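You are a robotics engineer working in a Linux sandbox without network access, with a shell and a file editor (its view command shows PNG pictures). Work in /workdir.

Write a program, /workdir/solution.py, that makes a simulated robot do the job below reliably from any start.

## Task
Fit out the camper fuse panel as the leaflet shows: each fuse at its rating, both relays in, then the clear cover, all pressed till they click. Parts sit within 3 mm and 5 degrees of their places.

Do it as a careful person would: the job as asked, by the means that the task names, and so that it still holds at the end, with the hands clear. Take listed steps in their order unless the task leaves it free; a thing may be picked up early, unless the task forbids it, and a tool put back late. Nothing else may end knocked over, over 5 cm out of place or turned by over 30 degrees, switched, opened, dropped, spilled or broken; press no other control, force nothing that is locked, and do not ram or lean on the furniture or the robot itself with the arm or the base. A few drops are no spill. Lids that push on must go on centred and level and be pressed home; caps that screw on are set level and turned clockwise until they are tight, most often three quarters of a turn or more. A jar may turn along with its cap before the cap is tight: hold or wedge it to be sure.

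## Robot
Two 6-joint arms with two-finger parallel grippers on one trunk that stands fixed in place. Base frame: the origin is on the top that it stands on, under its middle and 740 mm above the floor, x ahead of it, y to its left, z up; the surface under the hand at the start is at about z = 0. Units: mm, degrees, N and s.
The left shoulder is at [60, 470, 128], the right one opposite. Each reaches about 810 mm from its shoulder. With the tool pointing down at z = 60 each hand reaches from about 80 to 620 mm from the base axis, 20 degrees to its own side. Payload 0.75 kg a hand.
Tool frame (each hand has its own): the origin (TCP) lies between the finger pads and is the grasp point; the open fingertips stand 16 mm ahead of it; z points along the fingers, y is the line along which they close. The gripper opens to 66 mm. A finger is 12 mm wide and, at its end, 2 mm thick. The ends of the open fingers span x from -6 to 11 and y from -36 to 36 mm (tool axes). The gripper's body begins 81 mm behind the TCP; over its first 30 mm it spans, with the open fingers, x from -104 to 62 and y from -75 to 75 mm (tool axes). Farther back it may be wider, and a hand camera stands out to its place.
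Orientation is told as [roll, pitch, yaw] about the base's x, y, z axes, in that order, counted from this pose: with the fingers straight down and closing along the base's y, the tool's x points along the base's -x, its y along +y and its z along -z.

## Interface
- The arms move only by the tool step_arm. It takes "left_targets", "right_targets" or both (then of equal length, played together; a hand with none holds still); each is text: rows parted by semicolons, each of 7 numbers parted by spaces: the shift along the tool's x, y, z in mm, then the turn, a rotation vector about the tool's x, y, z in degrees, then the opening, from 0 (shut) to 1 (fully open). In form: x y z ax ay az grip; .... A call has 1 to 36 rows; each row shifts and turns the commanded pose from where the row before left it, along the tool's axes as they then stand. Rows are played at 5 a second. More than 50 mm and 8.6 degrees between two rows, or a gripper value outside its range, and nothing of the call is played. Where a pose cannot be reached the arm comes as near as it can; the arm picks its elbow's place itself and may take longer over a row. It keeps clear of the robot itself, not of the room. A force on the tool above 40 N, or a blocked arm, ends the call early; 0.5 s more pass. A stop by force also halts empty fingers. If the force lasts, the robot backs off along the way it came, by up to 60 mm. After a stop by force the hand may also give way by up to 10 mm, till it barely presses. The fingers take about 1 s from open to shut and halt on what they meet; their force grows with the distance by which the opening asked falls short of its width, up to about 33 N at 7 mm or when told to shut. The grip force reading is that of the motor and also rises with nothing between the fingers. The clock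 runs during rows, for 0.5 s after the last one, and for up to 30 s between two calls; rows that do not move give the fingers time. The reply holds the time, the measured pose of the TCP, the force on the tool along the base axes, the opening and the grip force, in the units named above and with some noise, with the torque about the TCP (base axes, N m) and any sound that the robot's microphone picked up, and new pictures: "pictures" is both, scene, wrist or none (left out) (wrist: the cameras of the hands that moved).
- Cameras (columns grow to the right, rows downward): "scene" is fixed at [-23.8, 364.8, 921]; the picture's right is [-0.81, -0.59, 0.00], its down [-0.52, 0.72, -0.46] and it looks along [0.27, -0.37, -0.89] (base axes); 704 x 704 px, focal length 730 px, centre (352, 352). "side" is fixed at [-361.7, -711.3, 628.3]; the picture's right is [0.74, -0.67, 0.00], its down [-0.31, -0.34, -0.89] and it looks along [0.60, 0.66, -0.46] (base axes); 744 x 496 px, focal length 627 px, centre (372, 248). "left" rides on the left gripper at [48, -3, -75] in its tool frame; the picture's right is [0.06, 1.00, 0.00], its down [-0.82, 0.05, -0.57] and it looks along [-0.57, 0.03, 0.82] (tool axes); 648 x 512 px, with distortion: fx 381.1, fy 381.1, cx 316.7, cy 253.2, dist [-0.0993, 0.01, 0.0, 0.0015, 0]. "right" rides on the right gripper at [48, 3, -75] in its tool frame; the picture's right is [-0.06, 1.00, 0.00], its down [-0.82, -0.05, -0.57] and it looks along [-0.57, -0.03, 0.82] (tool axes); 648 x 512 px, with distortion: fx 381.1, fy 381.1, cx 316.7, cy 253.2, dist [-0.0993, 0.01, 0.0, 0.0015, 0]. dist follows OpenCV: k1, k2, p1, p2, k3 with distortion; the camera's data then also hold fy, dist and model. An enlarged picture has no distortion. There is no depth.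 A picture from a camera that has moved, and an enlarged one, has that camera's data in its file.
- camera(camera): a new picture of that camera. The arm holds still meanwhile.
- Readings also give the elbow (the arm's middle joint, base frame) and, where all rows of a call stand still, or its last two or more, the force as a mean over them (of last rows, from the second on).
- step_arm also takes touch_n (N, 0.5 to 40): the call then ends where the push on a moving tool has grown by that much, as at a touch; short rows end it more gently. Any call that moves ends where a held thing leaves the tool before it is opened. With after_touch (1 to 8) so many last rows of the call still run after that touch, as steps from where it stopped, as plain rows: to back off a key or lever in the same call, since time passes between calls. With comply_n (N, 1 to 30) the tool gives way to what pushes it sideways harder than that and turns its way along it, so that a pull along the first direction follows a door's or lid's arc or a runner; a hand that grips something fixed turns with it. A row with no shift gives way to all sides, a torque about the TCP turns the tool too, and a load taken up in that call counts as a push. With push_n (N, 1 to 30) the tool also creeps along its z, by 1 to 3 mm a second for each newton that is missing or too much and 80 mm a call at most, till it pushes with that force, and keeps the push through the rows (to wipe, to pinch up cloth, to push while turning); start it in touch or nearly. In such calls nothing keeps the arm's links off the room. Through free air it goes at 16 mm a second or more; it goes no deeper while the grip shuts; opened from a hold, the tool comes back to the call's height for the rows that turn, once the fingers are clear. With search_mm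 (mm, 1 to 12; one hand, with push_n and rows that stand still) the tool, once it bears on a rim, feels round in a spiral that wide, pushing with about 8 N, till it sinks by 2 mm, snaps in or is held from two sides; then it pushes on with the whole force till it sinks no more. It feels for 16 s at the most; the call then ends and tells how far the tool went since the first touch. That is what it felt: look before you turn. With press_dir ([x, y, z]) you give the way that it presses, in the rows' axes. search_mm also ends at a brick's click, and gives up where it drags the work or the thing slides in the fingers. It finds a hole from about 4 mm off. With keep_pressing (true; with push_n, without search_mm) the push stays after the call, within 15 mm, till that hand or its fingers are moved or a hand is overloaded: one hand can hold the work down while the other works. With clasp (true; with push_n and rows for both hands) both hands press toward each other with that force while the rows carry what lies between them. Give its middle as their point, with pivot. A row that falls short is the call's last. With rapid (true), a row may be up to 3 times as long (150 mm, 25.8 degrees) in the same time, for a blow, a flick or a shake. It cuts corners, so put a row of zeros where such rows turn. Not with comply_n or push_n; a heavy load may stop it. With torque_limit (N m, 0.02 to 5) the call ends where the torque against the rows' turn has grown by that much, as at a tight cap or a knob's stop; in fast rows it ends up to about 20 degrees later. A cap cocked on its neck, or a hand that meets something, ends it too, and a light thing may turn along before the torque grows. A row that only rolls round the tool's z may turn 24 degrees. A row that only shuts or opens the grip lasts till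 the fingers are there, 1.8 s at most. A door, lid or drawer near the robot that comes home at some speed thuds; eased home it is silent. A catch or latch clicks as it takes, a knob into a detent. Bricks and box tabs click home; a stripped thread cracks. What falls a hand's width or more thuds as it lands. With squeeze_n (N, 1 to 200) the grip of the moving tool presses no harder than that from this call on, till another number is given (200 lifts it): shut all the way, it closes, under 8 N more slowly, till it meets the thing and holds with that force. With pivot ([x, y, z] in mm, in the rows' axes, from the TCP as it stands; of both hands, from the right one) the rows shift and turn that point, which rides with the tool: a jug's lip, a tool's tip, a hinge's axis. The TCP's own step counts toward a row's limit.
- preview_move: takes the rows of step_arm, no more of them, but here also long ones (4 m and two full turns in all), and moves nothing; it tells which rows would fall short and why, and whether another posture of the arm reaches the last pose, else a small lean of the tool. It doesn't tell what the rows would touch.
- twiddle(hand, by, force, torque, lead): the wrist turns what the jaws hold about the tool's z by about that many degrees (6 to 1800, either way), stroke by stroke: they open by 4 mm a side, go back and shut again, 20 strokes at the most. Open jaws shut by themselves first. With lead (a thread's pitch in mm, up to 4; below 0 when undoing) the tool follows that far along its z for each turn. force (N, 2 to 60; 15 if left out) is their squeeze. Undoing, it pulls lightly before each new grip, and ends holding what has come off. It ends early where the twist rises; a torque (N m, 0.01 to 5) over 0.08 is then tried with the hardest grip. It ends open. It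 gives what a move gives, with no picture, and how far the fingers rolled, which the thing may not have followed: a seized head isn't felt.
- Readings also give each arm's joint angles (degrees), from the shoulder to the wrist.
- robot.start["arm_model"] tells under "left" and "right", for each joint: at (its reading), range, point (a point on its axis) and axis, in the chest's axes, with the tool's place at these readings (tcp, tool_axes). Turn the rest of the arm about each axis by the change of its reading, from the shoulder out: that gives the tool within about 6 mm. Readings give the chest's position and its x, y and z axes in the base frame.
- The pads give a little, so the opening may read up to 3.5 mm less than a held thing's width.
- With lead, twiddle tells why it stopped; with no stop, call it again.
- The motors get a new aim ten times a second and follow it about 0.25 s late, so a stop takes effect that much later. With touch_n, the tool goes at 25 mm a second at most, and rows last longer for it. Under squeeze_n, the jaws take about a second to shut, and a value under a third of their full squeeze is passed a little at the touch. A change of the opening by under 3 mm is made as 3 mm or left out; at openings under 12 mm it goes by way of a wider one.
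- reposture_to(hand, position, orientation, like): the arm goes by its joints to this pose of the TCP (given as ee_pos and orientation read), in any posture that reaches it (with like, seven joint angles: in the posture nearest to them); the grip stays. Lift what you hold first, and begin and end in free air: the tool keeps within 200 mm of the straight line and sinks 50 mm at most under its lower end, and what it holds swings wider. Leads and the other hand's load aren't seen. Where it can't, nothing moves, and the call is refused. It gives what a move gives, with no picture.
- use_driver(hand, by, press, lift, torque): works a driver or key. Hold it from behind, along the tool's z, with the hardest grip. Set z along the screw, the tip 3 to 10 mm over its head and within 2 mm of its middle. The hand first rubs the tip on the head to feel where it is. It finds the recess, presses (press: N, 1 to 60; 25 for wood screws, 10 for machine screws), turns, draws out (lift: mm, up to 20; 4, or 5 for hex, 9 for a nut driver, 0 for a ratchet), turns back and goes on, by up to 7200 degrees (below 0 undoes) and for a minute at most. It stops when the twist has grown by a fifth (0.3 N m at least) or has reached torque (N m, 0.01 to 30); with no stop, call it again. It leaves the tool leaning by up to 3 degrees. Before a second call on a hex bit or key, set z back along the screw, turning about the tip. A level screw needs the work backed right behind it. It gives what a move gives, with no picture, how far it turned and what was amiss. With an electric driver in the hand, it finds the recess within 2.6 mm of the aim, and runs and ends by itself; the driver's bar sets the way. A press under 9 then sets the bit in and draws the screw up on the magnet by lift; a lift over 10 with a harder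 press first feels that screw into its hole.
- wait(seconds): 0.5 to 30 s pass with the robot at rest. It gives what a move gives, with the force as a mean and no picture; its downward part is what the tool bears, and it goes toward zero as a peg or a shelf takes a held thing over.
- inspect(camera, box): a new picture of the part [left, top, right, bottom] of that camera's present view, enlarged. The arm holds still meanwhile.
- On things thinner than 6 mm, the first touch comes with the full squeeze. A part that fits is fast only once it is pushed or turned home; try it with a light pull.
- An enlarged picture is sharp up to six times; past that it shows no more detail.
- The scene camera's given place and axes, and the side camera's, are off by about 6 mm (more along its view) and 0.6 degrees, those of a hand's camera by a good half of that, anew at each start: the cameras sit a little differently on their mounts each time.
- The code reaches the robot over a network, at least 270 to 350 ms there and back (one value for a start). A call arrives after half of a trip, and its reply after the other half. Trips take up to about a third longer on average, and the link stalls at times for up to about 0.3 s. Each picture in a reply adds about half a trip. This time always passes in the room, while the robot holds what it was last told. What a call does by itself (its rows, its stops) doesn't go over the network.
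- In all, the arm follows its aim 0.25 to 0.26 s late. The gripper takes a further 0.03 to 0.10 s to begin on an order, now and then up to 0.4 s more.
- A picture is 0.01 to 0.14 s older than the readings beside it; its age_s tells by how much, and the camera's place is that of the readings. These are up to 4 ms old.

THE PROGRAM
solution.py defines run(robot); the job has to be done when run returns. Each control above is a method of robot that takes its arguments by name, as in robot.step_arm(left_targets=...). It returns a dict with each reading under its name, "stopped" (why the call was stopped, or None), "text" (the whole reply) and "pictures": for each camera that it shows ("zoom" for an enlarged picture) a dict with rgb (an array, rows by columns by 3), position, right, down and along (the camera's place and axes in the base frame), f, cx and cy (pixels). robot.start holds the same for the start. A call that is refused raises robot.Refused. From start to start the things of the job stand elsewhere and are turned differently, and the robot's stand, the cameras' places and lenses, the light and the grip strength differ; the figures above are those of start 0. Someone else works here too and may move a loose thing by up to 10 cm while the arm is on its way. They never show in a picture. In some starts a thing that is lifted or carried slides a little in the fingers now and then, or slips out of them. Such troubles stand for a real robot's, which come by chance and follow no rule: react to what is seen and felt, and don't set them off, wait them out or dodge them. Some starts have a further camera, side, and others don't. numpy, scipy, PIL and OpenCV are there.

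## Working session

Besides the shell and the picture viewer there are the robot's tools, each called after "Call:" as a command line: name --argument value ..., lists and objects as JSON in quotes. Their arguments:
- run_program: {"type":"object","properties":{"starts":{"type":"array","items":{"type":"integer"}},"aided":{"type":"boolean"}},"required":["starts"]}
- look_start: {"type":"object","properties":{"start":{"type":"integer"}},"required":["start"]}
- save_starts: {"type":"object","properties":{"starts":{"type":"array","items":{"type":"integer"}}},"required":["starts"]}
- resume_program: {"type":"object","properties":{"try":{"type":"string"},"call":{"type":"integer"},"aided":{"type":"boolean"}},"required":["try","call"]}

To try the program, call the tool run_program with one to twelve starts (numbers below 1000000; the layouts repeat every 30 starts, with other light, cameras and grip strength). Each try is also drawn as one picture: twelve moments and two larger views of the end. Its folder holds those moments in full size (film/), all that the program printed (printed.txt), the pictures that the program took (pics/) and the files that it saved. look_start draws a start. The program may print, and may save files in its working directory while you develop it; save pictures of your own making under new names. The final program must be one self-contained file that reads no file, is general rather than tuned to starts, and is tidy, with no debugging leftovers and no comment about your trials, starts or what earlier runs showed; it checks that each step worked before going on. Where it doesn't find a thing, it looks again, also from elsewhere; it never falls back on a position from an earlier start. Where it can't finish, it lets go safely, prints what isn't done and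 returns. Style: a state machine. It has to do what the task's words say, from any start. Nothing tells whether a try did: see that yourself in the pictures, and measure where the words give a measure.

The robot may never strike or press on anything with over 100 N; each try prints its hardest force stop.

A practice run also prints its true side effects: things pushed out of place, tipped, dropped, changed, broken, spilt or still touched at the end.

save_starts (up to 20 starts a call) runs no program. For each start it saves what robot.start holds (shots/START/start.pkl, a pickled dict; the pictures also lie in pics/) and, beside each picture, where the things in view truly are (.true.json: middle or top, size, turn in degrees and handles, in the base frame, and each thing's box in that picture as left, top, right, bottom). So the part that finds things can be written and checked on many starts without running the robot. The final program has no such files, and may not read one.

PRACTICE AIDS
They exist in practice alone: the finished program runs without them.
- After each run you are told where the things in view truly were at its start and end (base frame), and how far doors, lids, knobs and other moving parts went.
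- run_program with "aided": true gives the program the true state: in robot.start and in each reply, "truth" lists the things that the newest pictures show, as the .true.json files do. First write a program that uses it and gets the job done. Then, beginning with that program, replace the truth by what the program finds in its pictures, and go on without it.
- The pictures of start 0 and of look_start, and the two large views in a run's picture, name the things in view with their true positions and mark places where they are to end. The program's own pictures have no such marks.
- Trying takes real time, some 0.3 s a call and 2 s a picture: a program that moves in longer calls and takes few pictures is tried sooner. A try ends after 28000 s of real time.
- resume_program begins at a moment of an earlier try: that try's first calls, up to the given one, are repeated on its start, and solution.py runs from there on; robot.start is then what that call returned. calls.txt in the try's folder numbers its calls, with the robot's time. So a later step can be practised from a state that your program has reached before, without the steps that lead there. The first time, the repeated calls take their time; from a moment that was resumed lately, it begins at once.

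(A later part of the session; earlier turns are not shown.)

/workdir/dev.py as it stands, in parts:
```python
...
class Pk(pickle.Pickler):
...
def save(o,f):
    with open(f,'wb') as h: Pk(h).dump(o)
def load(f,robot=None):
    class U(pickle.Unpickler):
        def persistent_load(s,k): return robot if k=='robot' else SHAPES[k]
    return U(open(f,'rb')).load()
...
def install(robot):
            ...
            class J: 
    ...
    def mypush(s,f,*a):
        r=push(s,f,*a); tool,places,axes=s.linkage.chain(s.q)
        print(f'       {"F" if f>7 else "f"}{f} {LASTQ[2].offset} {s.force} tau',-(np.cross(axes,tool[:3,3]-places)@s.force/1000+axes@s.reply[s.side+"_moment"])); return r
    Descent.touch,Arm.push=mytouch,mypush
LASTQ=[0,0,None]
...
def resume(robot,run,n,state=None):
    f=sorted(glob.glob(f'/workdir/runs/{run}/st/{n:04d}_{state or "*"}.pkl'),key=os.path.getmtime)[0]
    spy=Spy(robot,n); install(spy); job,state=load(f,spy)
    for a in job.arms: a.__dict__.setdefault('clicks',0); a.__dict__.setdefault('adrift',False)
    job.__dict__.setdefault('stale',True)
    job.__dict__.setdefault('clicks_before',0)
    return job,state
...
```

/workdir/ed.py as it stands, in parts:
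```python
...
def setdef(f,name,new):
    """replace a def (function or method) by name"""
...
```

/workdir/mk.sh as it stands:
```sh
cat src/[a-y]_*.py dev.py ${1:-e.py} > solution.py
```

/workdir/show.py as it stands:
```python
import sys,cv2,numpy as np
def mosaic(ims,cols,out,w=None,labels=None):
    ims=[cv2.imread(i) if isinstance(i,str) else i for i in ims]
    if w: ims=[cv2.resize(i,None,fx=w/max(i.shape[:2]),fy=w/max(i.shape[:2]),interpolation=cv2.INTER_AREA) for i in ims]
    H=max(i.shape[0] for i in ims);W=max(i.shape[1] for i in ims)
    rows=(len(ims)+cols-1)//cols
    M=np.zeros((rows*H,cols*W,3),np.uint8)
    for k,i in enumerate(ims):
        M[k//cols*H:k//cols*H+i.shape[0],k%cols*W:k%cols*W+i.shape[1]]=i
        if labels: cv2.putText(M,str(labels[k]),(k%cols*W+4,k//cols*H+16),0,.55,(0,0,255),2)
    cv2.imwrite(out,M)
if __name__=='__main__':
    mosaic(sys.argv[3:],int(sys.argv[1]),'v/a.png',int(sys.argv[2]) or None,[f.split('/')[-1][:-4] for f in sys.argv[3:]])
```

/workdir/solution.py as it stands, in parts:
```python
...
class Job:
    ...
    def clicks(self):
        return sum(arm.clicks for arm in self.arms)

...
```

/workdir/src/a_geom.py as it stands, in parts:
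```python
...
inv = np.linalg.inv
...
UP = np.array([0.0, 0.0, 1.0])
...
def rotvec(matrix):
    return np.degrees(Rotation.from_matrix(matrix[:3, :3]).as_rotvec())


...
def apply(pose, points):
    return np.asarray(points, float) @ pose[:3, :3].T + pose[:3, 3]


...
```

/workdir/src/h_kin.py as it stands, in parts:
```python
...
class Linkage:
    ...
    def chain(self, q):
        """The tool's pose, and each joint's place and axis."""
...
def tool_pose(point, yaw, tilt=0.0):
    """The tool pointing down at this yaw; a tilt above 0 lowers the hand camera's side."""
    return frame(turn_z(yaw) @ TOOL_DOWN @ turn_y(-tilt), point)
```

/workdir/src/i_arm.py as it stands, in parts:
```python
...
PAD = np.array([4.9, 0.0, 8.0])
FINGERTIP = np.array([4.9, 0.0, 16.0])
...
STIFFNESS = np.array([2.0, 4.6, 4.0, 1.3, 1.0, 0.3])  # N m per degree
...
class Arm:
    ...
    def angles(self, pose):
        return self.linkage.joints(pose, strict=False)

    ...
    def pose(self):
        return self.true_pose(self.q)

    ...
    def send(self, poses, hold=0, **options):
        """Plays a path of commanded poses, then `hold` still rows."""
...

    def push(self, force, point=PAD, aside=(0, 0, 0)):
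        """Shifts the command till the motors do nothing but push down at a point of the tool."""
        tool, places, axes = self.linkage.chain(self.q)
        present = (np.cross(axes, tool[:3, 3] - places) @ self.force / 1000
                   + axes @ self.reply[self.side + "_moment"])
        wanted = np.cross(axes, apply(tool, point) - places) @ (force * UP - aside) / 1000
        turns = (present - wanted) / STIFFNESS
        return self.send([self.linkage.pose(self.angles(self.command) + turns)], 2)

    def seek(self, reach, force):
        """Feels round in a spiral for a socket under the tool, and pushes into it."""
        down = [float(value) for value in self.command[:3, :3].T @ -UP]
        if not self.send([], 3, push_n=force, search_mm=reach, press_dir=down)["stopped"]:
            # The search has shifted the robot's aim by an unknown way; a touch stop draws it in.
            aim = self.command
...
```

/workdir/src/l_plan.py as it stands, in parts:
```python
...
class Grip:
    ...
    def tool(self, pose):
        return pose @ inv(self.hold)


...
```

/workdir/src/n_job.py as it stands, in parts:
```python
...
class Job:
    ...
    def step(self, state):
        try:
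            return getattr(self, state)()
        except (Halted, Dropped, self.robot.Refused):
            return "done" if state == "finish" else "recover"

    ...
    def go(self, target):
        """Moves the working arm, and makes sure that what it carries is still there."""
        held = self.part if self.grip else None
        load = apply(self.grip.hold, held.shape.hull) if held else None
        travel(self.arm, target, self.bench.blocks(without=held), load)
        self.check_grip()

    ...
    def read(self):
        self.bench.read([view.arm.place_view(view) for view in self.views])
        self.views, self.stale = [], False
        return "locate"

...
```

```bash
cd /workdir; cat t29.py; python t29.py 2>&1 | tail -40; ls runs | tail; cat runs/026*/printed.txt | head -40; grep -n "def press" -A42 src_bak1/n_job.py
```

```text
from lib import *
D,L=load(sorted(glob.glob('runs/*/d.pkl'))[-1])
X=np.array([c-q for q,c,F,M in D]); W=np.array([np.r_[F,M] for q,c,F,M in D]); q=D[0][0]; print(q)
tool,places,axes=L.chain(q); J=np.c_[np.cross(axes,tool[:3,3]-places)/1000,axes]
T=-W@J.T
for i in range(10): print(X[i],W[i],T[i])
A=np.c_[X,np.ones(len(X))]; B=np.linalg.lstsq(A,T,rcond=None)[0]; print(B.T); print((A@B-T).std(0))
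[ 57.13  41.68  52.66   9.2   76.26 148.63]
[ 0.05 -0.48 -0.52 -0.22  0.32  0.18] [ 0.6  -1.8   2.   -0.14 -0.02  0.05] [-0.17  1.34  1.19 -0.22  0.56 -0.04]
[-0.   -0.49 -0.33  0.06  0.15 -0.14] [ 3.4  -4.2   3.5   0.19  0.08 -0.03] [0.47 1.99 2.13 0.03 0.97 0.  ]
[ 0.1  -1.55 -0.22 -0.19 -0.13  0.24] [-6.3   9.4  -3.5  -0.3  -0.13  0.06] [-0.4  -2.06 -3.3   0.04 -2.01 -0.02]
[-0.13 -0.95 -0.55 -0.29 -0.4   0.32] [-8.2  11.6  -2.4   0.13  0.07 -0.02] [-0.8  -1.99 -4.03  0.01 -3.03 -0.  ]
[ 0.06 -0.93 -0.48  0.31  0.31 -0.02] [ 2.6  -2.9   1.8   0.   -0.08  0.  ] [0.47 1.21 1.48 0.12 0.86 0.02]
[ 0.06 -1.   -0.07  0.08 -0.31 -0.15] [-8.3  12.2  -3.2  -0.17 -0.13  0.08] [-0.58 -2.11 -4.05  0.08 -2.79 -0.04]
[-0.1  -0.26 -0.44 -0.14  0.21 -0.04] [-1.4   2.4   1.3  -0.17 -0.06  0.02] [ 0.01  0.83  0.   -0.05 -0.33  0.  ]
[-0.01 -1.12 -1.04 -0.01 -0.22  0.17] [-4.4   7.2  -2.9   0.15  0.04 -0.02] [-0.16 -2.09 -2.94  0.2  -1.9   0.  ]
[-0.18 -0.38 -0.82 -0.1   0.43  0.13] [-3.    3.2   0.7  -0.23 -0.13  0.06] [-0.52  0.53 -0.44 -0.18 -0.56 -0.02]
[-0.   -1.44 -0.93  0.08 -0.19  0.2 ] [-2.7   5.2  -3.    0.02 -0.07  0.  ] [ 0.14 -1.9  -2.24  0.28 -1.22  0.01]
[[ 0.56 -0.19 -0.06  0.63  0.89 -0.53 -0.31]
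 [-3.4   0.12  1.24  1.    4.66 -1.78  0.3 ]
 [-5.33 -1.62  1.12  0.91  8.17 -3.17 -2.16]
 [ 0.57  0.06 -0.1   0.31 -0.32  0.07  0.06]
 [-3.2  -1.63  0.54  0.16  5.64 -2.21 -2.18]
 [-0.05  0.01 -0.01  0.06 -0.01  0.04 -0.  ]]
[0.28 0.87 1.52 0.09 0.97 0.02]
019_start2
020_start2
021_start2
022_start2
023_start2
024_start15
024_start9
025_start15
026_start15
027_start15
[203] t=0 press 60 A fuse left
     touch 5 [-1.16 -0.05  0.24] F [ 1.7 -1.7  6.5] rot [ 0.08  0.12 -0.4 ]
       F12 [ 0.16  0.22 -0.51] [-2.4  2.   9.6] tau [-0.57  5.67  2.77 -0.48  0.01 -0.02]
       F18 [ 0.05  1.73 -1.5 ] [ 2.6 -3.3 15.7] tau [ 0.4   9.62  6.53 -0.38  1.7   0.02]
       F23 [ 0.3   1.63 -3.3 ] [  6.1 -11.5  24.3] tau [-0.34 14.49 10.87 -0.83  3.11  0.07]
       F27 [ 0.47 -0.73 -4.06] [-1.4  0.  28.1] tau [-0.76 15.83  8.78 -1.09  0.42 -0.03]
   !! 215 step ['heard: snap']
       F30 [-0.37 -0.79 -5.16] [ 2.8 -1.  27.2] tau [ 1.04 15.75  9.48 -0.35  1.29  0.08]
       F22 [-0.46 -0.59 -5.25] [-7.2  8.7 21. ] tau [-1.13 11.44  4.24 -0.85 -1.57 -0.03]
     PRESS height 0.8891844148394661 clicks 1
       f0 [-3.15  2.33 -5.23] [-7.8 13.3 -2.5] tau [-0.12 -2.01 -4.21  0.32 -2.83  0.04]
next_part
289:    def press(self):
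290-        """Presses the part home with the tips of the shut fingers."""
291-        part, shape = self.part, self.part.shape
292-        seat = self.bench.panel @ part.seat
293-        blocks = self.bench.blocks(without=part)
294-        home = []
295-        for along in (0, 75, -75) if shape is COVER else (0,):
296-            top = apply(seat, (0, along, shape.high[2]))
297-            poses = [tool_pose(top, yaw_of(seat) + yaw, tilt) @ shift(*-FINGERTIP)
298-                     for yaw in (90, -90) for tilt in (0, 10, -10, 20, -20)]
299-            found = nearest_pose(self.arms, self.arm, lambda arm: [shift(z=30) @ pose for pose in poses],
300-                                 blocks, 0, 0)
301-            if found is None:
302-                return "finish"
303-            self.use(found[0])
304-            self.arm.opening = 0
305-            self.go(found[1])
306-            self.arm.grip(0, 2)
307-            proud = np.clip(part.pose[2, 3] - seat[2, 3], 1, shape.travel)
308-            descent = Descent(self.arm, shift(z=proud - 30) @ found[1], FINGERTIP)
309-            descent.touch()
310-            for force in (8, 14, 18, 21, 24, 27, 30):
311-                if not descent.bear(force) or (descent.clicked and force > 14):
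312-                    break
313-            home.append(abs(descent.height + proud) < 1.8)
314-            self.arm.relax()
315-            self.slide(found[1])
316-        if not all(home):
317-            return "press" if self.visits["press"] % 2 else "locate"
318-        part.pose, part.fitted = seat, True
319-        return "next_part"
320-
321-    def next_part(self):
322-        self.visits.clear()
323-        self.part = next((part for part in self.bench.parts if not part.fitted), None)
324-        return "locate" if self.part else "finish"
325-
326-    def recover(self):
327-        """After a stop or a drop: up and away, then on from what is seen."""
328-        arm = self.arm
329-        if self.grip and arm.width < self.grip.width - 6:
330-            self.grip = None
331-        arm.move(shift(z=45) @ arm.pose)
```

```bash
cd /workdir; python sm.py 024_start15 024_start9 023_start2; sed -n '/^\[203\]/,/^\[26[0-9]\]/p' runs/024_start15/printed.txt | cut -c1-170 | head -60
```

```text
== 024_start15
30 A fuse t=0: STA0 SUR3 CAL22 LOC37 q.81 l0>0/0.0 PIC39 INS52 seek(-0.1,-0.2,z1.5) PRE65 snap h-0.0/F18
50 A fuse t=174: LOC78 q.92 l0>0/0.0 PIC80 INS95 seek(-0.3,0.0,z6.0) PRE107 snap h-0.3/F23
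20 A fuse t=255: LOC120 q.92 l0>0/0.0 PIC122 INS136 seek(-0.4,0.6,z4.9) PRE148 STOP h3.7/F34 PRE165 snap h-0.0/F18
60 A fuse t=358: LOC177 q.56 l-10>-10/0.1 PIC179 slip(1d,4mm) INS191 seek(-2.0,0.6,z5.4) PRE203 STOP h5.0/F31 PRE218 STOP h4.9/F31 LOC234 q.91 l-10>-10/0.1 PIC236 INS249 seek(-2.2,0.2,z3.5) PRE262 snap STOP h2.1/F34
40 A fuse t=526: LOC278 q.90 l20>20/0.5 PIC280 INS292 seek(1.9,-0.3,z5.7) PRE304 snap STOP h-0.7/F31
first relay t=615: LOC327 q.76 r45>-45/2.9 PIC329 INS346 t/o seek(-5.5,0.2,z3.6) PRE362 h2.9/F36 PRE381 snap h0.8/F18
second relay t=754: LOC393 q.70 r0>0/4.2S PIC395 SET409 LOC421 q.82 r55>-35/2.7 PIC423 slip(9d,2mm) slip(4d,2mm) slip(4d,3mm) INS438 t/o seek(-3.8,0.4,z4.2) PRE452 snap h0.8/F23
cover t=911: LOC467 q.53 SUR469 LOC488 q.23 SUR491 LOC510 q.24 SUR513 LOC532 q.51 r0>0/0.0 PIC535 q.00 !again LOC537 q.00 SUR539 LOC558 q.72 r0>0/0.0 PIC561 q.00 !again LOC563 q.78 r0>0/0.0 PIC565 q.00 !again LOC567 q.28 SUR569 LOC588 q.41 FIN591 <<Not done: cover>>
== 024_start9
30 A fuse t=0: STA0 SUR3 CAL22 LOC39 q.00 SUR41 LOC60 q.67 r-10>-10/0.1 PIC62 INS76 seek(-2.3,-0.1,z7.0) PRE90 STOP h6.3/F23 PRE103 STOP h5.3/F27 LOC117 q.89 r-10>-10/0.1 PIC119 INS132 slip(6d,2mm) seek(-3.4,-0.3,z4.6) PRE143 snap STOP h-0.2/F23
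50 A fuse t=334: LOC161 q.79 r10>10/0.1 PIC163 INS174 seek(1.6,0.9,z7.0) PRE187 snap h0.1/F23
20 A fuse t=407: LOC202 q.91 r10>10/0.3 PIC204 INS217 seek(1.7,1.2,z7.0) PRE229 snap h0.5/F27
60 A fuse t=478: LOC244 q.86 r20>20/0.7 PIC246 INS259 slip(6d,1mm) seek(2.2,1.0,z7.9) PRE272 snap h-0.2/F27
40 A fuse t=558: LOC288 q.87 r0>0/0.0 PIC290 INS302 seek(0.5,1.4,z4.5) PRE315 snap h-0.3/F27
first relay t=641: LOC330 q.78 r45>-45/4.1S PIC332 !again LOC334 q.00 SUR336 LOC355 q.83 r0>0/4.6S PIC357 SET374 LOC384 q.70 r-35>55/2.7 PIC386 INS397 t/o seek(2.0,0.7,z7.3) PRE414 h2.3/F36 PRE435 snap h0.1/F18
second relay t=900: LOC447 q.77 r0>0/8.6S PIC449 SET461 LOC474 q.64 r45>-45/4.0S PIC476 SET488 LOC499 q.77 r0>0/0.0 PIC501 INS512 seek(-1.6,-0.5,z5.6) PRE526 snap h0.3/F23
cover t=1104: LOC543 q.90 r0>0/0.0 PIC545 q.84 INS556 snap seek(0.6,-0.1,z-0.7) PRE567 h-0.2/F18 h0.7/F18 h-0.1/F18
 t=1220: FIN609
== 023_start2
50 A fuse t=0: INS115 seek(1.9,0.7,z6.8) PRE128 snap h0.9/F18
20 A fuse t=258: LOC142 q.86 l-10>-10/0.1 PIC144 INS158 seek(-1.1,-1.1,z4.5) PRE171 h5.2/F30 PRE192 snap h2.0/F18
60 A fuse t=367: LOC205 q.80 l-10>-10/0.2 PIC207 INS221 seek(-0.2,-1.3,z5.4) PRE234 snap h0.8/F21
40 A fuse t=440: LOC252 q.92 l-20>-20/0.5 PIC254 INS268 seek(-1.9,-2.1,z5.5) PRE280 h4.1/F30 snap PRE304 h1.1/F18
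first relay t=556: LOC318 q.00 LOC320 q.39 LOC322 q.78 r0>0/8.3S PIC325 SET338 LOC349 q.92 r0>0/8.3S PIC351 SET362 LOC373 q.92 r0>0/8.3S PIC375 SET387 LOC398 q.93 r45>-45/6.1S PIC400 slip(14d,6mm) slip(6d,3mm) slip(8d,5mm) SET414 LOC426 q.79 r0>0/2.1 PIC428 INS440 seek(0.3,0.1,z6.3) PRE449 snap h-0.1/F24
second relay t=829: LOC464 q.93 r0>0/0.0 PIC466 POP INS476 t/o seek(0.2,-0.5,z4.6) PRE489 h1.5/F30 snap
cover t=903: LOC506 q.91 r0>0/0.0 PIC508 q.94 INS522 snap seek(3.7,0.6,z1.9) PRE535 h0.0/F18 h1.2/F18 h0.1/F18
 t=1018: FIN578
[203] t=410 press 60 A fuse left
     touch 6 [-0.07  0.03  0.17] F [ 4.6 -5.7  7.5] rot [ 0.07 -0.08 -0.16]
       F11 [ 0.72  1.13 -0.72] [  7.8 -11.9  19.8]
       F18 [ 0.79  1.84 -1.12] [ 10.9 -16.8  25.2]
       F23 [ 0.77  1.77 -1.31] [ 11.6 -20.3  30.9]
       F27 [ 0.53  1.79 -1.39] [  8.  -13.8  30.5]
   !! 216 step ['stopped in row 3 (left hand): the force on the tool passed its limit at 40 N (the readings are from ']
       F31 [-0.51  1.9  -1.1 ] [-4.2  6.9 -2.5]
     PRESS height 5.032333925527876 clicks 0
[218] t=432 press 60 A fuse left
     touch 7 [-0.16 -0.11 -0.4 ] F [ 2.8 -4.   2.5] rot [-0.33 -0.39 -0.16]
       F11 [-0.54  1.09 -1.09] [ 6.9 -9.5 18.2]
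       F18 [-0.81  1.33 -1.3 ] [ 1.1 -1.9 21.4]
       F23 [-0.91  1.57 -1.49] [  9.3 -14.4  30.9]
       F27 [-0.78  1.46 -1.78] [  8.3 -15.8  31. ]
   !! 232 step ['stopped in row 3 (left hand): the force on the tool passed its limit at 40 N (the readings are from ']
       F31 [-0.87  1.66 -1.28] [-4.   6.3 -1.9]
     PRESS height 4.85789320788685 clicks 0
[234] t=455 locate 60 A fuse left
     find_part v236 q=0.91 [347.99 -34.87  45.7 ] up [-0. -0.  1.] moved [ 0.94 -0.85 -0.13]
[236] t=458 plan 60 A fuse left
     plan left -10 > -10 open 43 cost 0.1 final cpu 0.1
[236] t=458 pick 60 A fuse left
     find_again v238 q=0.91 fill=0.57 [-0.   -0.    0.02  0.17  0.24 -0.62]
     find_held v245 q=0.90 w=27.8 [-0.99  0.17  0.27  0.06 -1.15 -0.95]
[246] t=474 carry 60 A fuse left
     find_held v247 q=0.92 w=27.8 [ 0.05  0.39 -0.13 -0.07  0.1   0.18]
     find_held v249 q=0.90 w=27.8 [-0.05  0.25 -0.03 -0.05  0.01  0.05]
[249] t=476 insert 60 A fuse left
     panel here v250 (2, array([ 0.07, -0.41,  0.01,  0.37, -0.69,  0.8 ]))
     touch 7 [-0.03 -0.   -0.65] F [ 2.6 -5.2  3.8] rot [-0.27 -0.2  -0.02]
   !! 258 step ['the left tool went : [0.0, -1.2, -5.9]', 'stopped in row 3 (left hand): it sank and bears again, or is held from two sides; ']
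     find_held v259 q=0.87 w=27.8 [-2.37 -0.8   0.28  0.06 -1.03 -0.56]
     SEEK [-1.98 -0.81  0.24  0.17  0.02  3.55] tool [-2.22  0.22  0.  ]
[262] t=503 press 60 A fuse left
```

```bash
cd /workdir; cat > e.py <<'E'
def run(robot):
    job,state=resume(robot,'024_start15',203,'press'); arm=job.arm; out=[]
    for pos,tilt in (((348,-35,110),0),((300,150,110),0),((300,150,110),35)):
        job.go(tool_pose(pos,-57,tilt))
        c=arm.q+(arm.lag[1]+arm.lag[-1])/2; D=[]
        arm.send([arm.linkage.pose(c)],3)
        for j in range(6):
            for k in range(7):
                d=np.zeros(6); d[j]=[.1,.4,.3,.15,.2,.15][j]*(-1)**k
                r=arm.send([arm.linkage.pose(c+d)],3)
                D.append((j,arm.q,arm.angles(arm.command),arm.force,r['left_moment'],r['t']))
        out.append(D)
    save((out,arm.linkage),'d.pkl')
E
sh mk.sh
```

```text
(no output)
```

Call:
resume_program --try "024_start15" --call 203 --aided true

```text
start 15: the program ran to its end; ended at 641 s after 133 calls; force stops 0; side effects: none; picture: runs/028_start15/film.png
truly, at the start (base frame, mm): blue blade fuse middle [199.0, 241.0, 24.0], turned -93.0 degrees; yellow blade fuse middle [196.0, 202.0, 24.0], turned -93.0 degrees; orange blade fuse middle [192.0, 122.0, 24.0], turned -93.0 degrees; green blade fuse middle [190.0, 82.0, 24.0], turned -93.0 degrees; red blade fuse middle [188.0, 42.0, 24.0], turned -93.0 degrees; cube relay middle [155.0, -101.0, 14.0], turned 162.0 degrees; cube relay middle [276.0, 9.0, 14.0], turned -93.0 degrees; clear fuse cover middle [319.0, -329.0, 20.0], turned 3.0 degrees; leaflet middle [506.0, -26.0, 133.0], turned -84.0 degrees; relay holder middle [225.0, -125.0, 10.0], turned -90.0 degrees; purple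 blade fuse middle [194.0, 162.0, 24.0], turned -93.0 degrees; fuse holder middle [193.0, 142.0, 10.0], turned -93.0 degrees
truly, at the end (base frame, mm): blue blade fuse middle [350.0, -40.0, 40.0], turned -90.0 degrees; yellow blade fuse middle [350.0, -9.0, 35.0], turned -90.0 degrees; orange blade fuse middle [193.0, 121.0, 24.0], turned -93.0 degrees; green blade fuse middle [350.0, 53.0, 34.0], turned -90.0 degrees; red blade fuse middle [350.0, 22.0, 34.0], turned 90.0 degrees; cube relay middle [155.0, -101.0, 14.0], turned 162.0 degrees; cube relay middle [276.0, 9.0, 14.0], turned -93.0 degrees; clear fuse cover middle [319.0, -329.0, 20.0], turned 3.0 degrees; purple blade fuse middle [196.0, 160.0, 24.0], turned -93.0 degrees; fuse holder middle [194.0, 141.0, 10.0], turned -93.0 degrees; leaflet middle [506.0, -26.0, 133.0], turned -84.0 degrees; relay holder middle [225.0, -125.0, 10.0], turned -90.0 degrees; safety goggles middle [620.0, -550.0, 37.0], turned -76.0 degrees
```

```bash
cd /workdir; cat > t30.py <<'E'
from lib import *
O,L=load('runs/028_start15/d.pkl')
for D in O:
    q=D[0][1]; print('q',q); tool,places,axes=L.chain(q); J=np.c_[np.cross(axes,tool[:3,3]-places)/1000,axes]
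    for j in range(6):
        d=[x for x in D if x[0]==j]; X=np.array([x[2]-x[1] for x in d]); W=np.array([np.r_[x[3],x[4]] for x in d]); Q=np.array([x[1] for x in d])
        s=(-1)**np.arange(len(d)); al=lambda A:((A[1:-1]-(A[:-2]+A[2:])/2)*s[1:-1,None]).mean(0)/2
        dx,dw=al(X),al(W); g=dw/dx[j]
        print(j,'dlead',dx,'dW/deg',g,'tau',-J@g,'moved',np.ptp(Q,axis=0).max().round(2))
    print(np.array([x[3] for x in D if x[0]==5]).T)
E
python t30.py
```

```text
q [ 59.48  54.87  22.64   3.88 100.67   3.81]
0 dlead [ 0.1  -0.28  0.   -0.01  0.03 -0.04] dW/deg [ 29.27 -46.53   6.7    0.85   0.55  -0.17] tau [1.48 3.44 8.37 0.31 9.99 0.1 ] moved 2.31
1 dlead [-0.01  0.22  0.14  0.02 -0.1  -0.04] dW/deg [-4.95  9.33 -0.77  0.    0.23 -0.12] tau [ 0.02 -0.67 -1.77 -0.14 -2.24  0.11] moved 1.91
2 dlead [ 0.01  0.1  -0.32 -0.02  0.21  0.  ] dW/deg [ 11.82 -19.58   8.11   0.53   0.34  -0.08] tau [ 0.37  4.3   4.87 -0.03  3.99  0.03] moved 1.56
3 dlead [-0.    0.11  0.04  0.16 -0.02 -0.  ] dW/deg [-16.02  28.04  -7.31  -0.51  -0.27  -0.05] tau [-0.23 -3.98 -5.94  0.05 -5.92  0.09] moved 0.68
4 dlead [-0.01 -0.06 -0.05  0.03  0.09 -0.02] dW/deg [-14.88  23.81 -14.4   -1.34  -0.95   0.13] tau [-0.67 -6.99 -6.44  0.12 -4.06 -0.01] moved 1.28
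5 dlead [-0.   -0.04  0.   -0.    0.01  0.15] dW/deg [ 1.2  -2.58 -1.65  0.04  0.03 -0.01] tau [-0.13 -0.98 -0.16 -0.03  0.51  0.  ] moved 0.81
[[-5.7 -7.7 -7.3 -5.7 -4.7 -5.  -3.7]
 [ 9.9 13.1 11.3 10.4  8.9  8.2  7.3]
 [-3.3 -3.4 -2.7 -0.8 -2.1 -1.8 -1.1]]
q [51.93 11.64 98.47  4.43 68.99 -3.57]
0 dlead [ 0.09  0.   -0.    0.    0.   -0.  ] dW/deg [-1.31  4.54  3.78  0.08  0.19 -0.24] tau [ 0.41  1.26 -0.43  0.29 -1.05  0.23] moved 0.22
1 dlead [-0.    0.4  -0.01  0.04  0.02  0.01] dW/deg [-6.09  8.72 -1.51 -0.43 -0.2   0.01] tau [ 0.09 -0.36 -3.17  0.07 -1.66  0.02] moved 0.32
2 dlead [-0.01 -0.    0.29  0.02 -0.   -0.01] dW/deg [ 11.59 -11.15   6.24   0.18   0.26  -0.01] tau [ 1.13  2.54  6.29  0.17  2.91 -0.02] moved 0.32
3 dlead [-0.   -0.   -0.    0.14  0.    0.  ] dW/deg [-0.22 -2.34 -0.93  0.02 -0.02 -0.  ] tau [-0.63 -0.35  0.25 -0.27  0.33  0.  ] moved 0.22
4 dlead [-0.01 -0.   -0.    0.    0.21 -0.  ] dW/deg [  9.05 -11.1    5.94   0.45   0.36  -0.06] tau [ 0.26  2.11  5.44 -0.08  2.29  0.02] moved 0.16
5 dlead [-0.    0.    0.    0.   -0.    0.15] dW/deg [ 0.5   1.21  1.88 -0.12 -0.01  0.07] tau [ 0.52  0.85  0.44  0.1  -0.01 -0.06] moved 0.05
[[-1.1  0.9  0.9  1.5  1.1 -0.7  1.2]
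 [ 2.4 -1.3 -1.5 -1.1 -1.5 -1.7 -0.2]
 [-0.7  0.7  1.  -0.5  0.7 -0.1 -0.7]]
q [ 50.47  -5.96 127.6   14.15  21.75 -13.04]
0 dlead [ 0.1  -0.    0.01  0.06 -0.03 -0.08] dW/deg [ 7.95  8.29  3.61  0.07  0.76 -0.09] tau [ 4.49  0.9   0.39  0.36  0.11 -0.3 ] moved 0.34
1 dlead [ 0.    0.43 -0.03 -0.16 -0.02  0.13] dW/deg [-2.79  3.78  3.81  0.1   0.2  -0.05] tau [-0.03  1.29 -0.25 -0.05 -0.5  -0.04] moved 1.42
2 dlead [ 0.    0.01  0.27  0.1   0.02 -0.05] dW/deg [ 7.34 -7.41  3.1  -0.01  0.08  0.02] tau [ 0.59  1.32  4.4  -0.15  1.98 -0.06] moved 1.12
3 dlead [ 0.    0.   -0.    0.02  0.01  0.1 ] dW/deg [-12.3   15.05  -2.54   0.15  -0.3   -0.47] tau [-0.78 -1.17 -7.02  0.75 -3.33  0.57] moved 1.23
4 dlead [-0.01  0.   -0.   -0.03  0.19  0.05] dW/deg [ 2.13 -2.52  2.39  0.1   0.05 -0.11] tau [-0.03  0.89  1.83  0.01  0.67  0.09] moved 0.8
5 dlead [-0.    0.   -0.    0.01  0.01  0.14] dW/deg [ 1.82 -0.54 -2.32 -0.06  0.08 -0.04] tau [ 0.42 -0.92 -0.38  0.03  0.   -0.03] moved 0.42
[[ 0.   0.3  0.1 -0.7 -0.3 -1.1  0.7]
 [-0.6 -0.4 -1.  -1.1 -1.2 -0.9 -0.4]
 [-1.8 -0.9 -1.3 -0.5 -1.1 -0.4 -1. ]]
```

```bash
cd /workdir; cat > p1.py <<'E'
from ed import *
setdef('src/i_arm.py','push','''    def push(self, force, point=PAD, aside=(0, 0, 0)):
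        """Leads the joints so that they push straight down at a point of the tool.

        Waist, shoulder and elbow go by the force read; the wrist goes by its stiffness alone.
        """
        q, wanted = self.q, force * UP - aside
        tool, places, axes = self.linkage.chain(q)
        lead = self.angles(self.command) - q
        excess = np.cross(axes, places[-1] - places) @ (self.force - wanted) / 1000
        load = np.cross(axes, apply(tool, point) - places) @ wanted / 1000
        lead[:3] += 0.85 * excess[:3] / STIFFNESS[:3]
        lead[3:] = ((self.lag[1] + self.lag[-1]) / 2 - load / STIFFNESS)[3:]
        return self.send([self.linkage.pose(q + lead)], 2)
''')
s=open('dev.py').read()
a=s.index("        print(f'       {\"F\""); b=s.index("return r",a)
s=s[:a]+"        print(f'       {\"F\" if f>7 else \"f\"}{f} {LASTQ[2].offset} {s.force} lead',s.angles(s.command)-s.q,'rot',rotvec(s.pose@inv(LASTQ[2].target))); "+s[b:]
open('dev.py','w').write(s)
E
python p1.py; cat ed.py; cat > e.py <<'E'
def run(robot):
    job,state=resume(robot,'024_start15',203,'press'); job.visits['press']=1; arm=job.arm
    print(arm.lag)
    push=Arm.push
    def mypush(arm,force,*a):
        if force==0:
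            for i in range(3): push(arm,16,FINGERTIP)
            c=arm.angles(arm.command); D=[]
            for j in range(6):
                for k in range(7):
                    d=np.zeros(6); d[j]=[.3,1,.5,.5,.5,.5][j]*(-1)**k
                    r=arm.send([arm.linkage.pose(c+d)],3)
                    D.append((j,arm.q,arm.angles(arm.command),arm.force,r['left_moment'],r['t']))
            save(([D],arm.linkage),'d.pkl')
            push(arm,16,FINGERTIP)
        return push(arm,force,*a)
    Arm.push=mypush
    print(job.step('press'))
E
sh mk.sh
```

```text
import re
def sub(f,a,b):
    f='src/'+f if not f.endswith('dev.py') else f
    s=open(f).read(); assert s.count(a)==1,(f,a[:60],s.count(a)); open(f,'w').write(s.replace(a,b))
def setdef(f,name,new):
    """replace a def (function or method) by name"""
    f='src/'+f; s=open(f).read()
    m=list(re.finditer(r'^( *)def '+name+r'\(',s,re.M)); assert len(m)==1,(name,len(m)); m=m[0]
    ind=m.group(1); rest=s[m.end():]
    e=re.search(r'\n+(?= {0,%d}[^ \n])'%len(ind),rest)
    end=m.end()+(e.start() if e else len(rest.rstrip('\n')))
    open(f,'w').write(s[:m.start()]+new.strip('\n')+s[end:])Traceback (most recent call last):
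  File "/workdir/p1.py", line 2, in <module>
    setdef('src/i_arm.py','push','''    def push(self, force, point=PAD, aside=(0, 0, 0)):
    ~~~~~~^^^^^^^^^^^^^^^^^^^^^^^^^^^^^^^^^^^^^^^^^^^^^^^^^^^^^^^^^^^^^^^^^^^^^^^^^^^^^^^^
            """Leads the joints so that they push straight down at a point of the tool.
            ^^^^^^^^^^^^^^^^^^^^^^^^^^^^^^^^^^^^^^^^^^^^^^^^^^^^^^^^^^^^^^^^^^^^^^^^^^^
    ...<10 lines>...
            return self.send([self.linkage.pose(q + lead)], 2)
            ^^^^^^^^^^^^^^^^^^^^^^^^^^^^^^^^^^^^^^^^^^^^^^^^^^
    ''')
    ^^^^
  File "/workdir/ed.py", line 7, in setdef
    f='src/'+f; s=open(f).read()
                  ~~~~^^^
FileNotFoundError: [Errno 2] No such file or directory: 'src/src/i_arm.py'
```

Call:
resume_program --try "024_start15" --call 203 --aided true

```text
start 15: the program ran to its end; ended at 507 s after 61 calls; force stops 0; side effects: none; picture: runs/029_start15/film.png
truly, at the start (base frame, mm): blue blade fuse middle [199.0, 241.0, 24.0], turned -93.0 degrees; yellow blade fuse middle [196.0, 202.0, 24.0], turned -93.0 degrees; orange blade fuse middle [192.0, 122.0, 24.0], turned -93.0 degrees; green blade fuse middle [190.0, 82.0, 24.0], turned -93.0 degrees; red blade fuse middle [188.0, 42.0, 24.0], turned -93.0 degrees; cube relay middle [155.0, -101.0, 14.0], turned 162.0 degrees; cube relay middle [276.0, 9.0, 14.0], turned -93.0 degrees; clear fuse cover middle [319.0, -329.0, 20.0], turned 3.0 degrees; leaflet middle [506.0, -26.0, 133.0], turned -84.0 degrees; relay holder middle [225.0, -125.0, 10.0], turned -90.0 degrees; purple blade fuse middle [194.0, 162.0, 24.0], turned -93.0 degrees; fuse holder middle [193.0, 142.0, 10.0], turned -93.0 degrees
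truly, at the end (base frame, mm): blue blade fuse middle [350.0, -40.0, 35.0], turned -90.0 degrees; yellow blade fuse middle [350.0, -9.0, 35.0], turned -90.0 degrees; orange blade fuse middle [193.0, 121.0, 24.0], turned -93.0 degrees; green blade fuse middle [350.0, 53.0, 34.0], turned -90.0 degrees; red blade fuse middle [350.0, 22.0, 34.0], turned 90.0 degrees; cube relay middle [155.0, -101.0, 14.0], turned 162.0 degrees; cube relay middle [276.0, 9.0, 14.0], turned -93.0 degrees; clear fuse cover middle [319.0, -329.0, 20.0], turned 3.0 degrees; leaflet middle [506.0, -26.0, 133.0], turned -84.0 degrees; relay holder middle [225.0, -125.0, 10.0], turned -90.0 degrees; fuse holder middle [194.0, 141.0, 10.0], turned -93.0 degrees; purple blade fuse middle [196.0, 160.0, 24.0], turned -93.0 degrees; safety goggles middle [620.0, -550.0, 37.0], turned -76.0 degrees
{1: array([0.12, 0.79, 0.44, 0.08, 0.51, 0.1 ]), -1: array([-0.24, -0.29, -0.68, -0.07, -0.03, -0.18])}
[203] t=0 press 60 A fuse left
     touch 5 [-1.16 -0.05  0.24] F [ 1.7 -1.7  6.5] rot [ 0.08  0.12 -0.4 ]
       F12 [ 0.16  0.22 -0.51] [-2.4  2.   9.6] tau [-0.57  5.67  2.77 -0.48  0.01 -0.02]
       F18 [ 0.05  1.73 -1.5 ] [ 2.6 -3.3 15.7] tau [ 0.4   9.62  6.53 -0.38  1.7   0.02]
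       F23 [ 0.3   1.63 -3.3 ] [  6.1 -11.5  24.3] tau [-0.34 14.49 10.87 -0.83  3.11  0.07]
       F27 [ 0.47 -0.73 -4.06] [-1.4  0.  28.1] tau [-0.76 15.83  8.78 -1.09  0.42 -0.03]
   !! 215 step ['heard: snap']
       F30 [-0.37 -0.79 -5.16] [ 2.8 -1.  27.2] tau [ 1.04 15.75  9.48 -0.35  1.29  0.08]
       F22 [-0.46 -0.59 -5.25] [-7.2  8.7 21. ] tau [-1.13 11.44  4.24 -0.85 -1.57 -0.03]
     PRESS height 0.8891844148394661 clicks 1
       F16 [-1.1   3.15 -6.2 ] [ 1.2  0.4 12.8] tau [ 0.75  7.84  4.75 -0.05  0.94  0.05]
       F16 [-1.09  3.24 -6.29] [ 2.9 -3.5 18.7] tau [ 0.42 11.14  7.36 -0.33  1.61  0.06]
       F16 [-0.84  1.82 -5.87] [ 2.  -5.1 19. ] tau [-0.5  10.96  7.27 -0.75  1.37 -0.01]
       F16 [-1.09  4.22 -6.63] [  9.1 -11.6  18.5] tau [ 1.28 12.05 10.18 -0.19  4.07  0.04]
       f0 [ 5.25 -3.72 -1.13] [-7.5 10.4 -0.9] tau [-0.81 -1.41 -3.53 -0.14 -2.78  0.  ]
next_part
```

```bash
cd /workdir; cat runs/029*/printed.txt | cut -c1-200; sed -i 's/028_start15/029_start15/' t30.py; python t30.py
```

```text
{1: array([0.12, 0.79, 0.44, 0.08, 0.51, 0.1 ]), -1: array([-0.24, -0.29, -0.68, -0.07, -0.03, -0.18])}
[203] t=0 press 60 A fuse left
     touch 5 [-1.16 -0.05  0.24] F [ 1.7 -1.7  6.5] rot [ 0.08  0.12 -0.4 ]
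       F12 [ 0.16  0.22 -0.51] [-2.4  2.   9.6] tau [-0.57  5.67  2.77 -0.48  0.01 -0.02]
       F18 [ 0.05  1.73 -1.5 ] [ 2.6 -3.3 15.7] tau [ 0.4   9.62  6.53 -0.38  1.7   0.02]
       F23 [ 0.3   1.63 -3.3 ] [  6.1 -11.5  24.3] tau [-0.34 14.49 10.87 -0.83  3.11  0.07]
       F27 [ 0.47 -0.73 -4.06] [-1.4  0.  28.1] tau [-0.76 15.83  8.78 -1.09  0.42 -0.03]
   !! 215 step ['heard: snap']
       F30 [-0.37 -0.79 -5.16] [ 2.8 -1.  27.2] tau [ 1.04 15.75  9.48 -0.35  1.29  0.08]
       F22 [-0.46 -0.59 -5.25] [-7.2  8.7 21. ] tau [-1.13 11.44  4.24 -0.85 -1.57 -0.03]
     PRESS height 0.8891844148394661 clicks 1
       F16 [-1.1   3.15 -6.2 ] [ 1.2  0.4 12.8] tau [ 0.75  7.84  4.75 -0.05  0.94  0.05]
       F16 [-1.09  3.24 -6.29] [ 2.9 -3.5 18.7] tau [ 0.42 11.14  7.36 -0.33  1.61  0.06]
       F16 [-0.84  1.82 -5.87] [ 2.  -5.1 19. ] tau [-0.5  10.96  7.27 -0.75  1.37 -0.01]
       F16 [-1.09  4.22 -6.63] [  9.1 -11.6  18.5] tau [ 1.28 12.05 10.18 -0.19  4.07  0.04]
       f0 [ 5.25 -3.72 -1.13] [-7.5 10.4 -0.9] tau [-0.81 -1.41 -3.53 -0.14 -2.78  0.  ]
next_part
q [ 57.58  42.23  56.08   8.38  71.55 147.53]
0 dlead [ 0.25  0.    0.    0.11  0.02 -0.04] dW/deg [ 8.58 -5.15  2.15  0.19  0.26 -0.05] tau [ 2.79  1.44  2.54  0.63  1.57 -0.01] moved 0.35
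1 dlead [-0.01  0.98  0.01  0.    0.01 -0.01] dW/deg [-2.78  4.68  4.36  0.06 -0.01 -0.02] tau [-0.07  2.17  0.11 -0.02 -0.96  0.02] moved 0.41
2 dlead [-0.01  0.1   0.3   0.04  0.17 -0.06] dW/deg [ 11.14 -18.75   9.32  -0.19  -0.02  -0.02] tau [ 0.21  6.78  8.46 -0.55  4.77  0.02] moved 1.06
3 dlead [ 0.01 -0.01  0.02  0.45 -0.04 -0.04] dW/deg [ 1.61  1.08 -0.27  0.23 -0.05 -0.08] tau [ 1.03 -0.33 -0.27  0.54 -0.17  0.09] moved 0.58
4 dlead [-0.   -0.01  0.02  0.04  0.43 -0.01] dW/deg [ 4.57 -6.34 -0.72 -0.44 -0.2   0.11] tau [ 0.59  0.5   2.1  -0.    2.   -0.05] moved 0.38
5 dlead [ 0.    0.01 -0.01  0.01  0.    0.3 ] dW/deg [-1.48 -0.58 -0.41 -0.07 -0.13 -0.14] tau [-1.05 -0.13 -0.08 -0.19  0.02  0.16] moved 0.74
[[-9.   0.5 -7.5 -6.8  3.4  0.5 -7.8]
 [ 9.1 -3.3  6.8  8.3 -8.3 -2.6  8.9]
 [14.1 19.4 13.7 13.  20.3 19.  14.6]]
```

```bash
cd /workdir; sed -i "s#setdef('src/i_arm.py'#setdef('i_arm.py'#" p1.py; sed -i 's/lead\[:3\] += 0.85 \* excess/lead[:3] += 0.7 * excess/' p1.py; python p1.py; cat > e.py <<'E'
def run(robot):
    job,state=resume(robot,'024_start15',203,'press'); job.visits['press']=1; arm=job.arm
    print(job.step('press'))
    for i in range(4):
        job.part=job.bench.parts[i%3]; job.clicks_before=job.clicks(); job.step('press')
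E
sh mk.sh; grep -n "def push" -A14 solution.py
```

```text
1113:    def push(self, force, point=PAD, aside=(0, 0, 0)):
1114-        """Leads the joints so that they push straight down at a point of the tool.
1115-
1116-        Waist, shoulder and elbow go by the force read; the wrist goes by its stiffness alone.
1117-        """
1118-        q, wanted = self.q, force * UP - aside
1119-        tool, places, axes = self.linkage.chain(q)
1120-        lead = self.angles(self.command) - q
1121-        excess = np.cross(axes, places[-1] - places) @ (self.force - wanted) / 1000
1122-        load = np.cross(axes, apply(tool, point) - places) @ wanted / 1000
1123-        lead[:3] += 0.7 * excess[:3] / STIFFNESS[:3]
1124-        lead[3:] = ((self.lag[1] + self.lag[-1]) / 2 - load / STIFFNESS)[3:]
1125-        return self.send([self.linkage.pose(q + lead)], 2)
1126-
1127-    def seek(self, reach, force):
```

Call:
resume_program --try "024_start15" --call 203 --aided true

```text
start 15: the program ran to its end; ended at 549 s after 96 calls; force stops 3, the hardest at 45 N; side effects: none; picture: runs/030_start15/film.png
truly, at the start (base frame, mm): blue blade fuse middle [199.0, 241.0, 24.0], turned -93.0 degrees; yellow blade fuse middle [196.0, 202.0, 24.0], turned -93.0 degrees; orange blade fuse middle [192.0, 122.0, 24.0], turned -93.0 degrees; green blade fuse middle [190.0, 82.0, 24.0], turned -93.0 degrees; red blade fuse middle [188.0, 42.0, 24.0], turned -93.0 degrees; cube relay middle [155.0, -101.0, 14.0], turned 162.0 degrees; cube relay middle [276.0, 9.0, 14.0], turned -93.0 degrees; clear fuse cover middle [319.0, -329.0, 20.0], turned 3.0 degrees; leaflet middle [506.0, -26.0, 133.0], turned -84.0 degrees; relay holder middle [225.0,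 -125.0, 10.0], turned -90.0 degrees; purple blade fuse middle [194.0, 162.0, 24.0], turned -93.0 degrees; fuse holder middle [193.0, 142.0, 10.0], turned -93.0 degrees
truly, at the end (base frame, mm): blue blade fuse middle [350.0, -40.0, 39.0], turned -90.0 degrees; yellow blade fuse middle [350.0, -9.0, 35.0], turned -90.0 degrees; orange blade fuse middle [193.0, 121.0, 24.0], turned -93.0 degrees; green blade fuse middle [350.0, 53.0, 34.0], turned -90.0 degrees; red blade fuse middle [350.0, 22.0, 34.0], turned 90.0 degrees; cube relay middle [155.0, -101.0, 14.0], turned 162.0 degrees; cube relay middle [276.0, 9.0, 14.0], turned -93.0 degrees; clear fuse cover middle [319.0, -329.0, 20.0], turned 3.0 degrees; leaflet middle [506.0, -26.0, 133.0], turned -84.0 degrees; fuse holder middle [194.0, 141.0, 10.0], turned -93.0 degrees; purple blade fuse middle [196.0, 160.0, 24.0], turned -93.0 degrees; relay holder middle [225.0, -125.0, 10.0], turned -90.0 degrees; safety goggles middle [620.0, -550.0, 37.0], turned -76.0 degrees
 [-0.32 -0.21 -0.05]
       F12 [-0.73  0.02 -0.26] [  7.7 -10.5  14.2] lead [-0.11  1.46  0.49 -0.56  0.46  0.16] rot [-0.31 -0.31 -0.14]
       F18 [-0.81  0.17 -0.32] [-1.4  3.1 11.1] lead [-0.3   2.03  0.54 -0.46  0.54 -0.16] rot [-0.11 -0.51 -0.09]
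       F23 [-0.92  0.37 -0.42] [ 3.2 -9.1 24.2] lead [-0.4   2.94  1.09 -0.91  0.85  0.12] rot [-0.11 -0.51 -0.09]
       F27 [-1.    0.9  -0.51] [ 1.4 -7.3 20.4] lead [-0.25  3.34  1.08 -1.21  1.42  0.09] rot [-0.01 -0.5  -0.09]
       F30 [-1.09  0.7  -0.56] [ 4.3 -2.1 30.6] lead [ 0.44  4.32  1.4  -0.48  0.7  -0.08] rot [ 0.09 -0.8  -0.13]
       F33 [-0.99  0.94 -0.66] [ 2.9 -8.7 24.8] lead [-0.28  4.49  1.59 -1.35  1.6   0.19] rot [ 0.19 -0.79 -0.22]
   !! 278 step ['stopped in row 3 (left hand): the force on the tool passed its limit at 42 N (the readings are from ']
       F35 [-1.02  0.82  0.06] [ 1.7 -1.2  1.3] lead [0. 0. 0. 0. 0. 0.] rot [ 0.19 -0.9  -0.1 ]
     PRESS height 1.0630794676056254 clicks 0
       f0 [-0.36  1.14 -0.11] [-5.6  5.7 -1.7] lead [-0.14 -0.08 -0.07 -0.08 -0.15  0.09] rot [ 0.3  -1.09 -0.15]
[280] t=521 press 30 A fuse left
     touch 6 [-0.23  0.46  0.55] F [ 1.8 -1.4  3.9] rot [-0.24 -0.2  -0.09]
       F12 [-0.76  1.84 -0.83] [ 0.3 -1.2  9.6] lead [ 0.01  1.25  0.67 -0.32  0.38  0.12] rot [-0.05 -0.09 -0.11]
       F18 [-0.83  1.93 -1.02] [  7.5 -10.4  18.9] lead [ 0.06  1.96  0.95 -0.33  0.5   0.02] rot [-0.05 -0.19 -0.11]
       F23 [-0.85  2.14 -1.08] [ 0.4 -1.1 18.1] lead [-0.02  2.6   0.86 -0.24  0.5   0.03] rot [ 0.06 -0.39 -0.2 ]
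       F27 [-0.91  3.13 -1.34] [ 1.8 -6.3 23.2] lead [-0.28  3.21  1.34 -0.61  0.77  0.01] rot [ 0.36 -0.38 -0.19]
       F30 [-0.98  2.62 -1.38] [ 1.4 -2.  27.6] lead [ 0.24  3.9   1.55  0.08  0.06 -0.2 ] rot [ 0.46 -0.7  -0.18]
       F33 [-0.99  3.09 -1.53] [ 2.  -6.6 31.2] lead [-0.14  4.23  1.91 -0.54  0.83 -0.08] rot [ 0.76 -0.8  -0.17]
       F35 [-1.12  2.   -1.51] [ 5.8 -5.5 38.5] lead [ 0.4   4.8   1.82 -0.1   0.4   0.  ] rot [ 0.56 -1.1  -0.27]
       F36 [-1.29  2.49 -1.83] [-5.2  7.6 27.8] lead [-0.01  4.7   1.65 -0.11  0.36 -0.11] rot [ 0.96 -1.3  -0.36]
   !! 297 step ['stopped in row 3 (left hand): the force on the tool passed its limit at 41 N (the readings are from ']
       F36 [-0.74  1.71 -0.63] [ 2.  -4.   4.1] lead [0. 0. 0. 0. 0. 0.] rot [ 0.77 -1.51 -0.35]
     PRESS height 0.3657046409260687 clicks 0
       f0 [-0.6   1.5  -0.42] [-1.1  1.7 -1.7] lead [ 0.08 -0.21 -0.24 -0.11  0.18  0.  ] rot [ 0.77 -1.62 -0.35]
```

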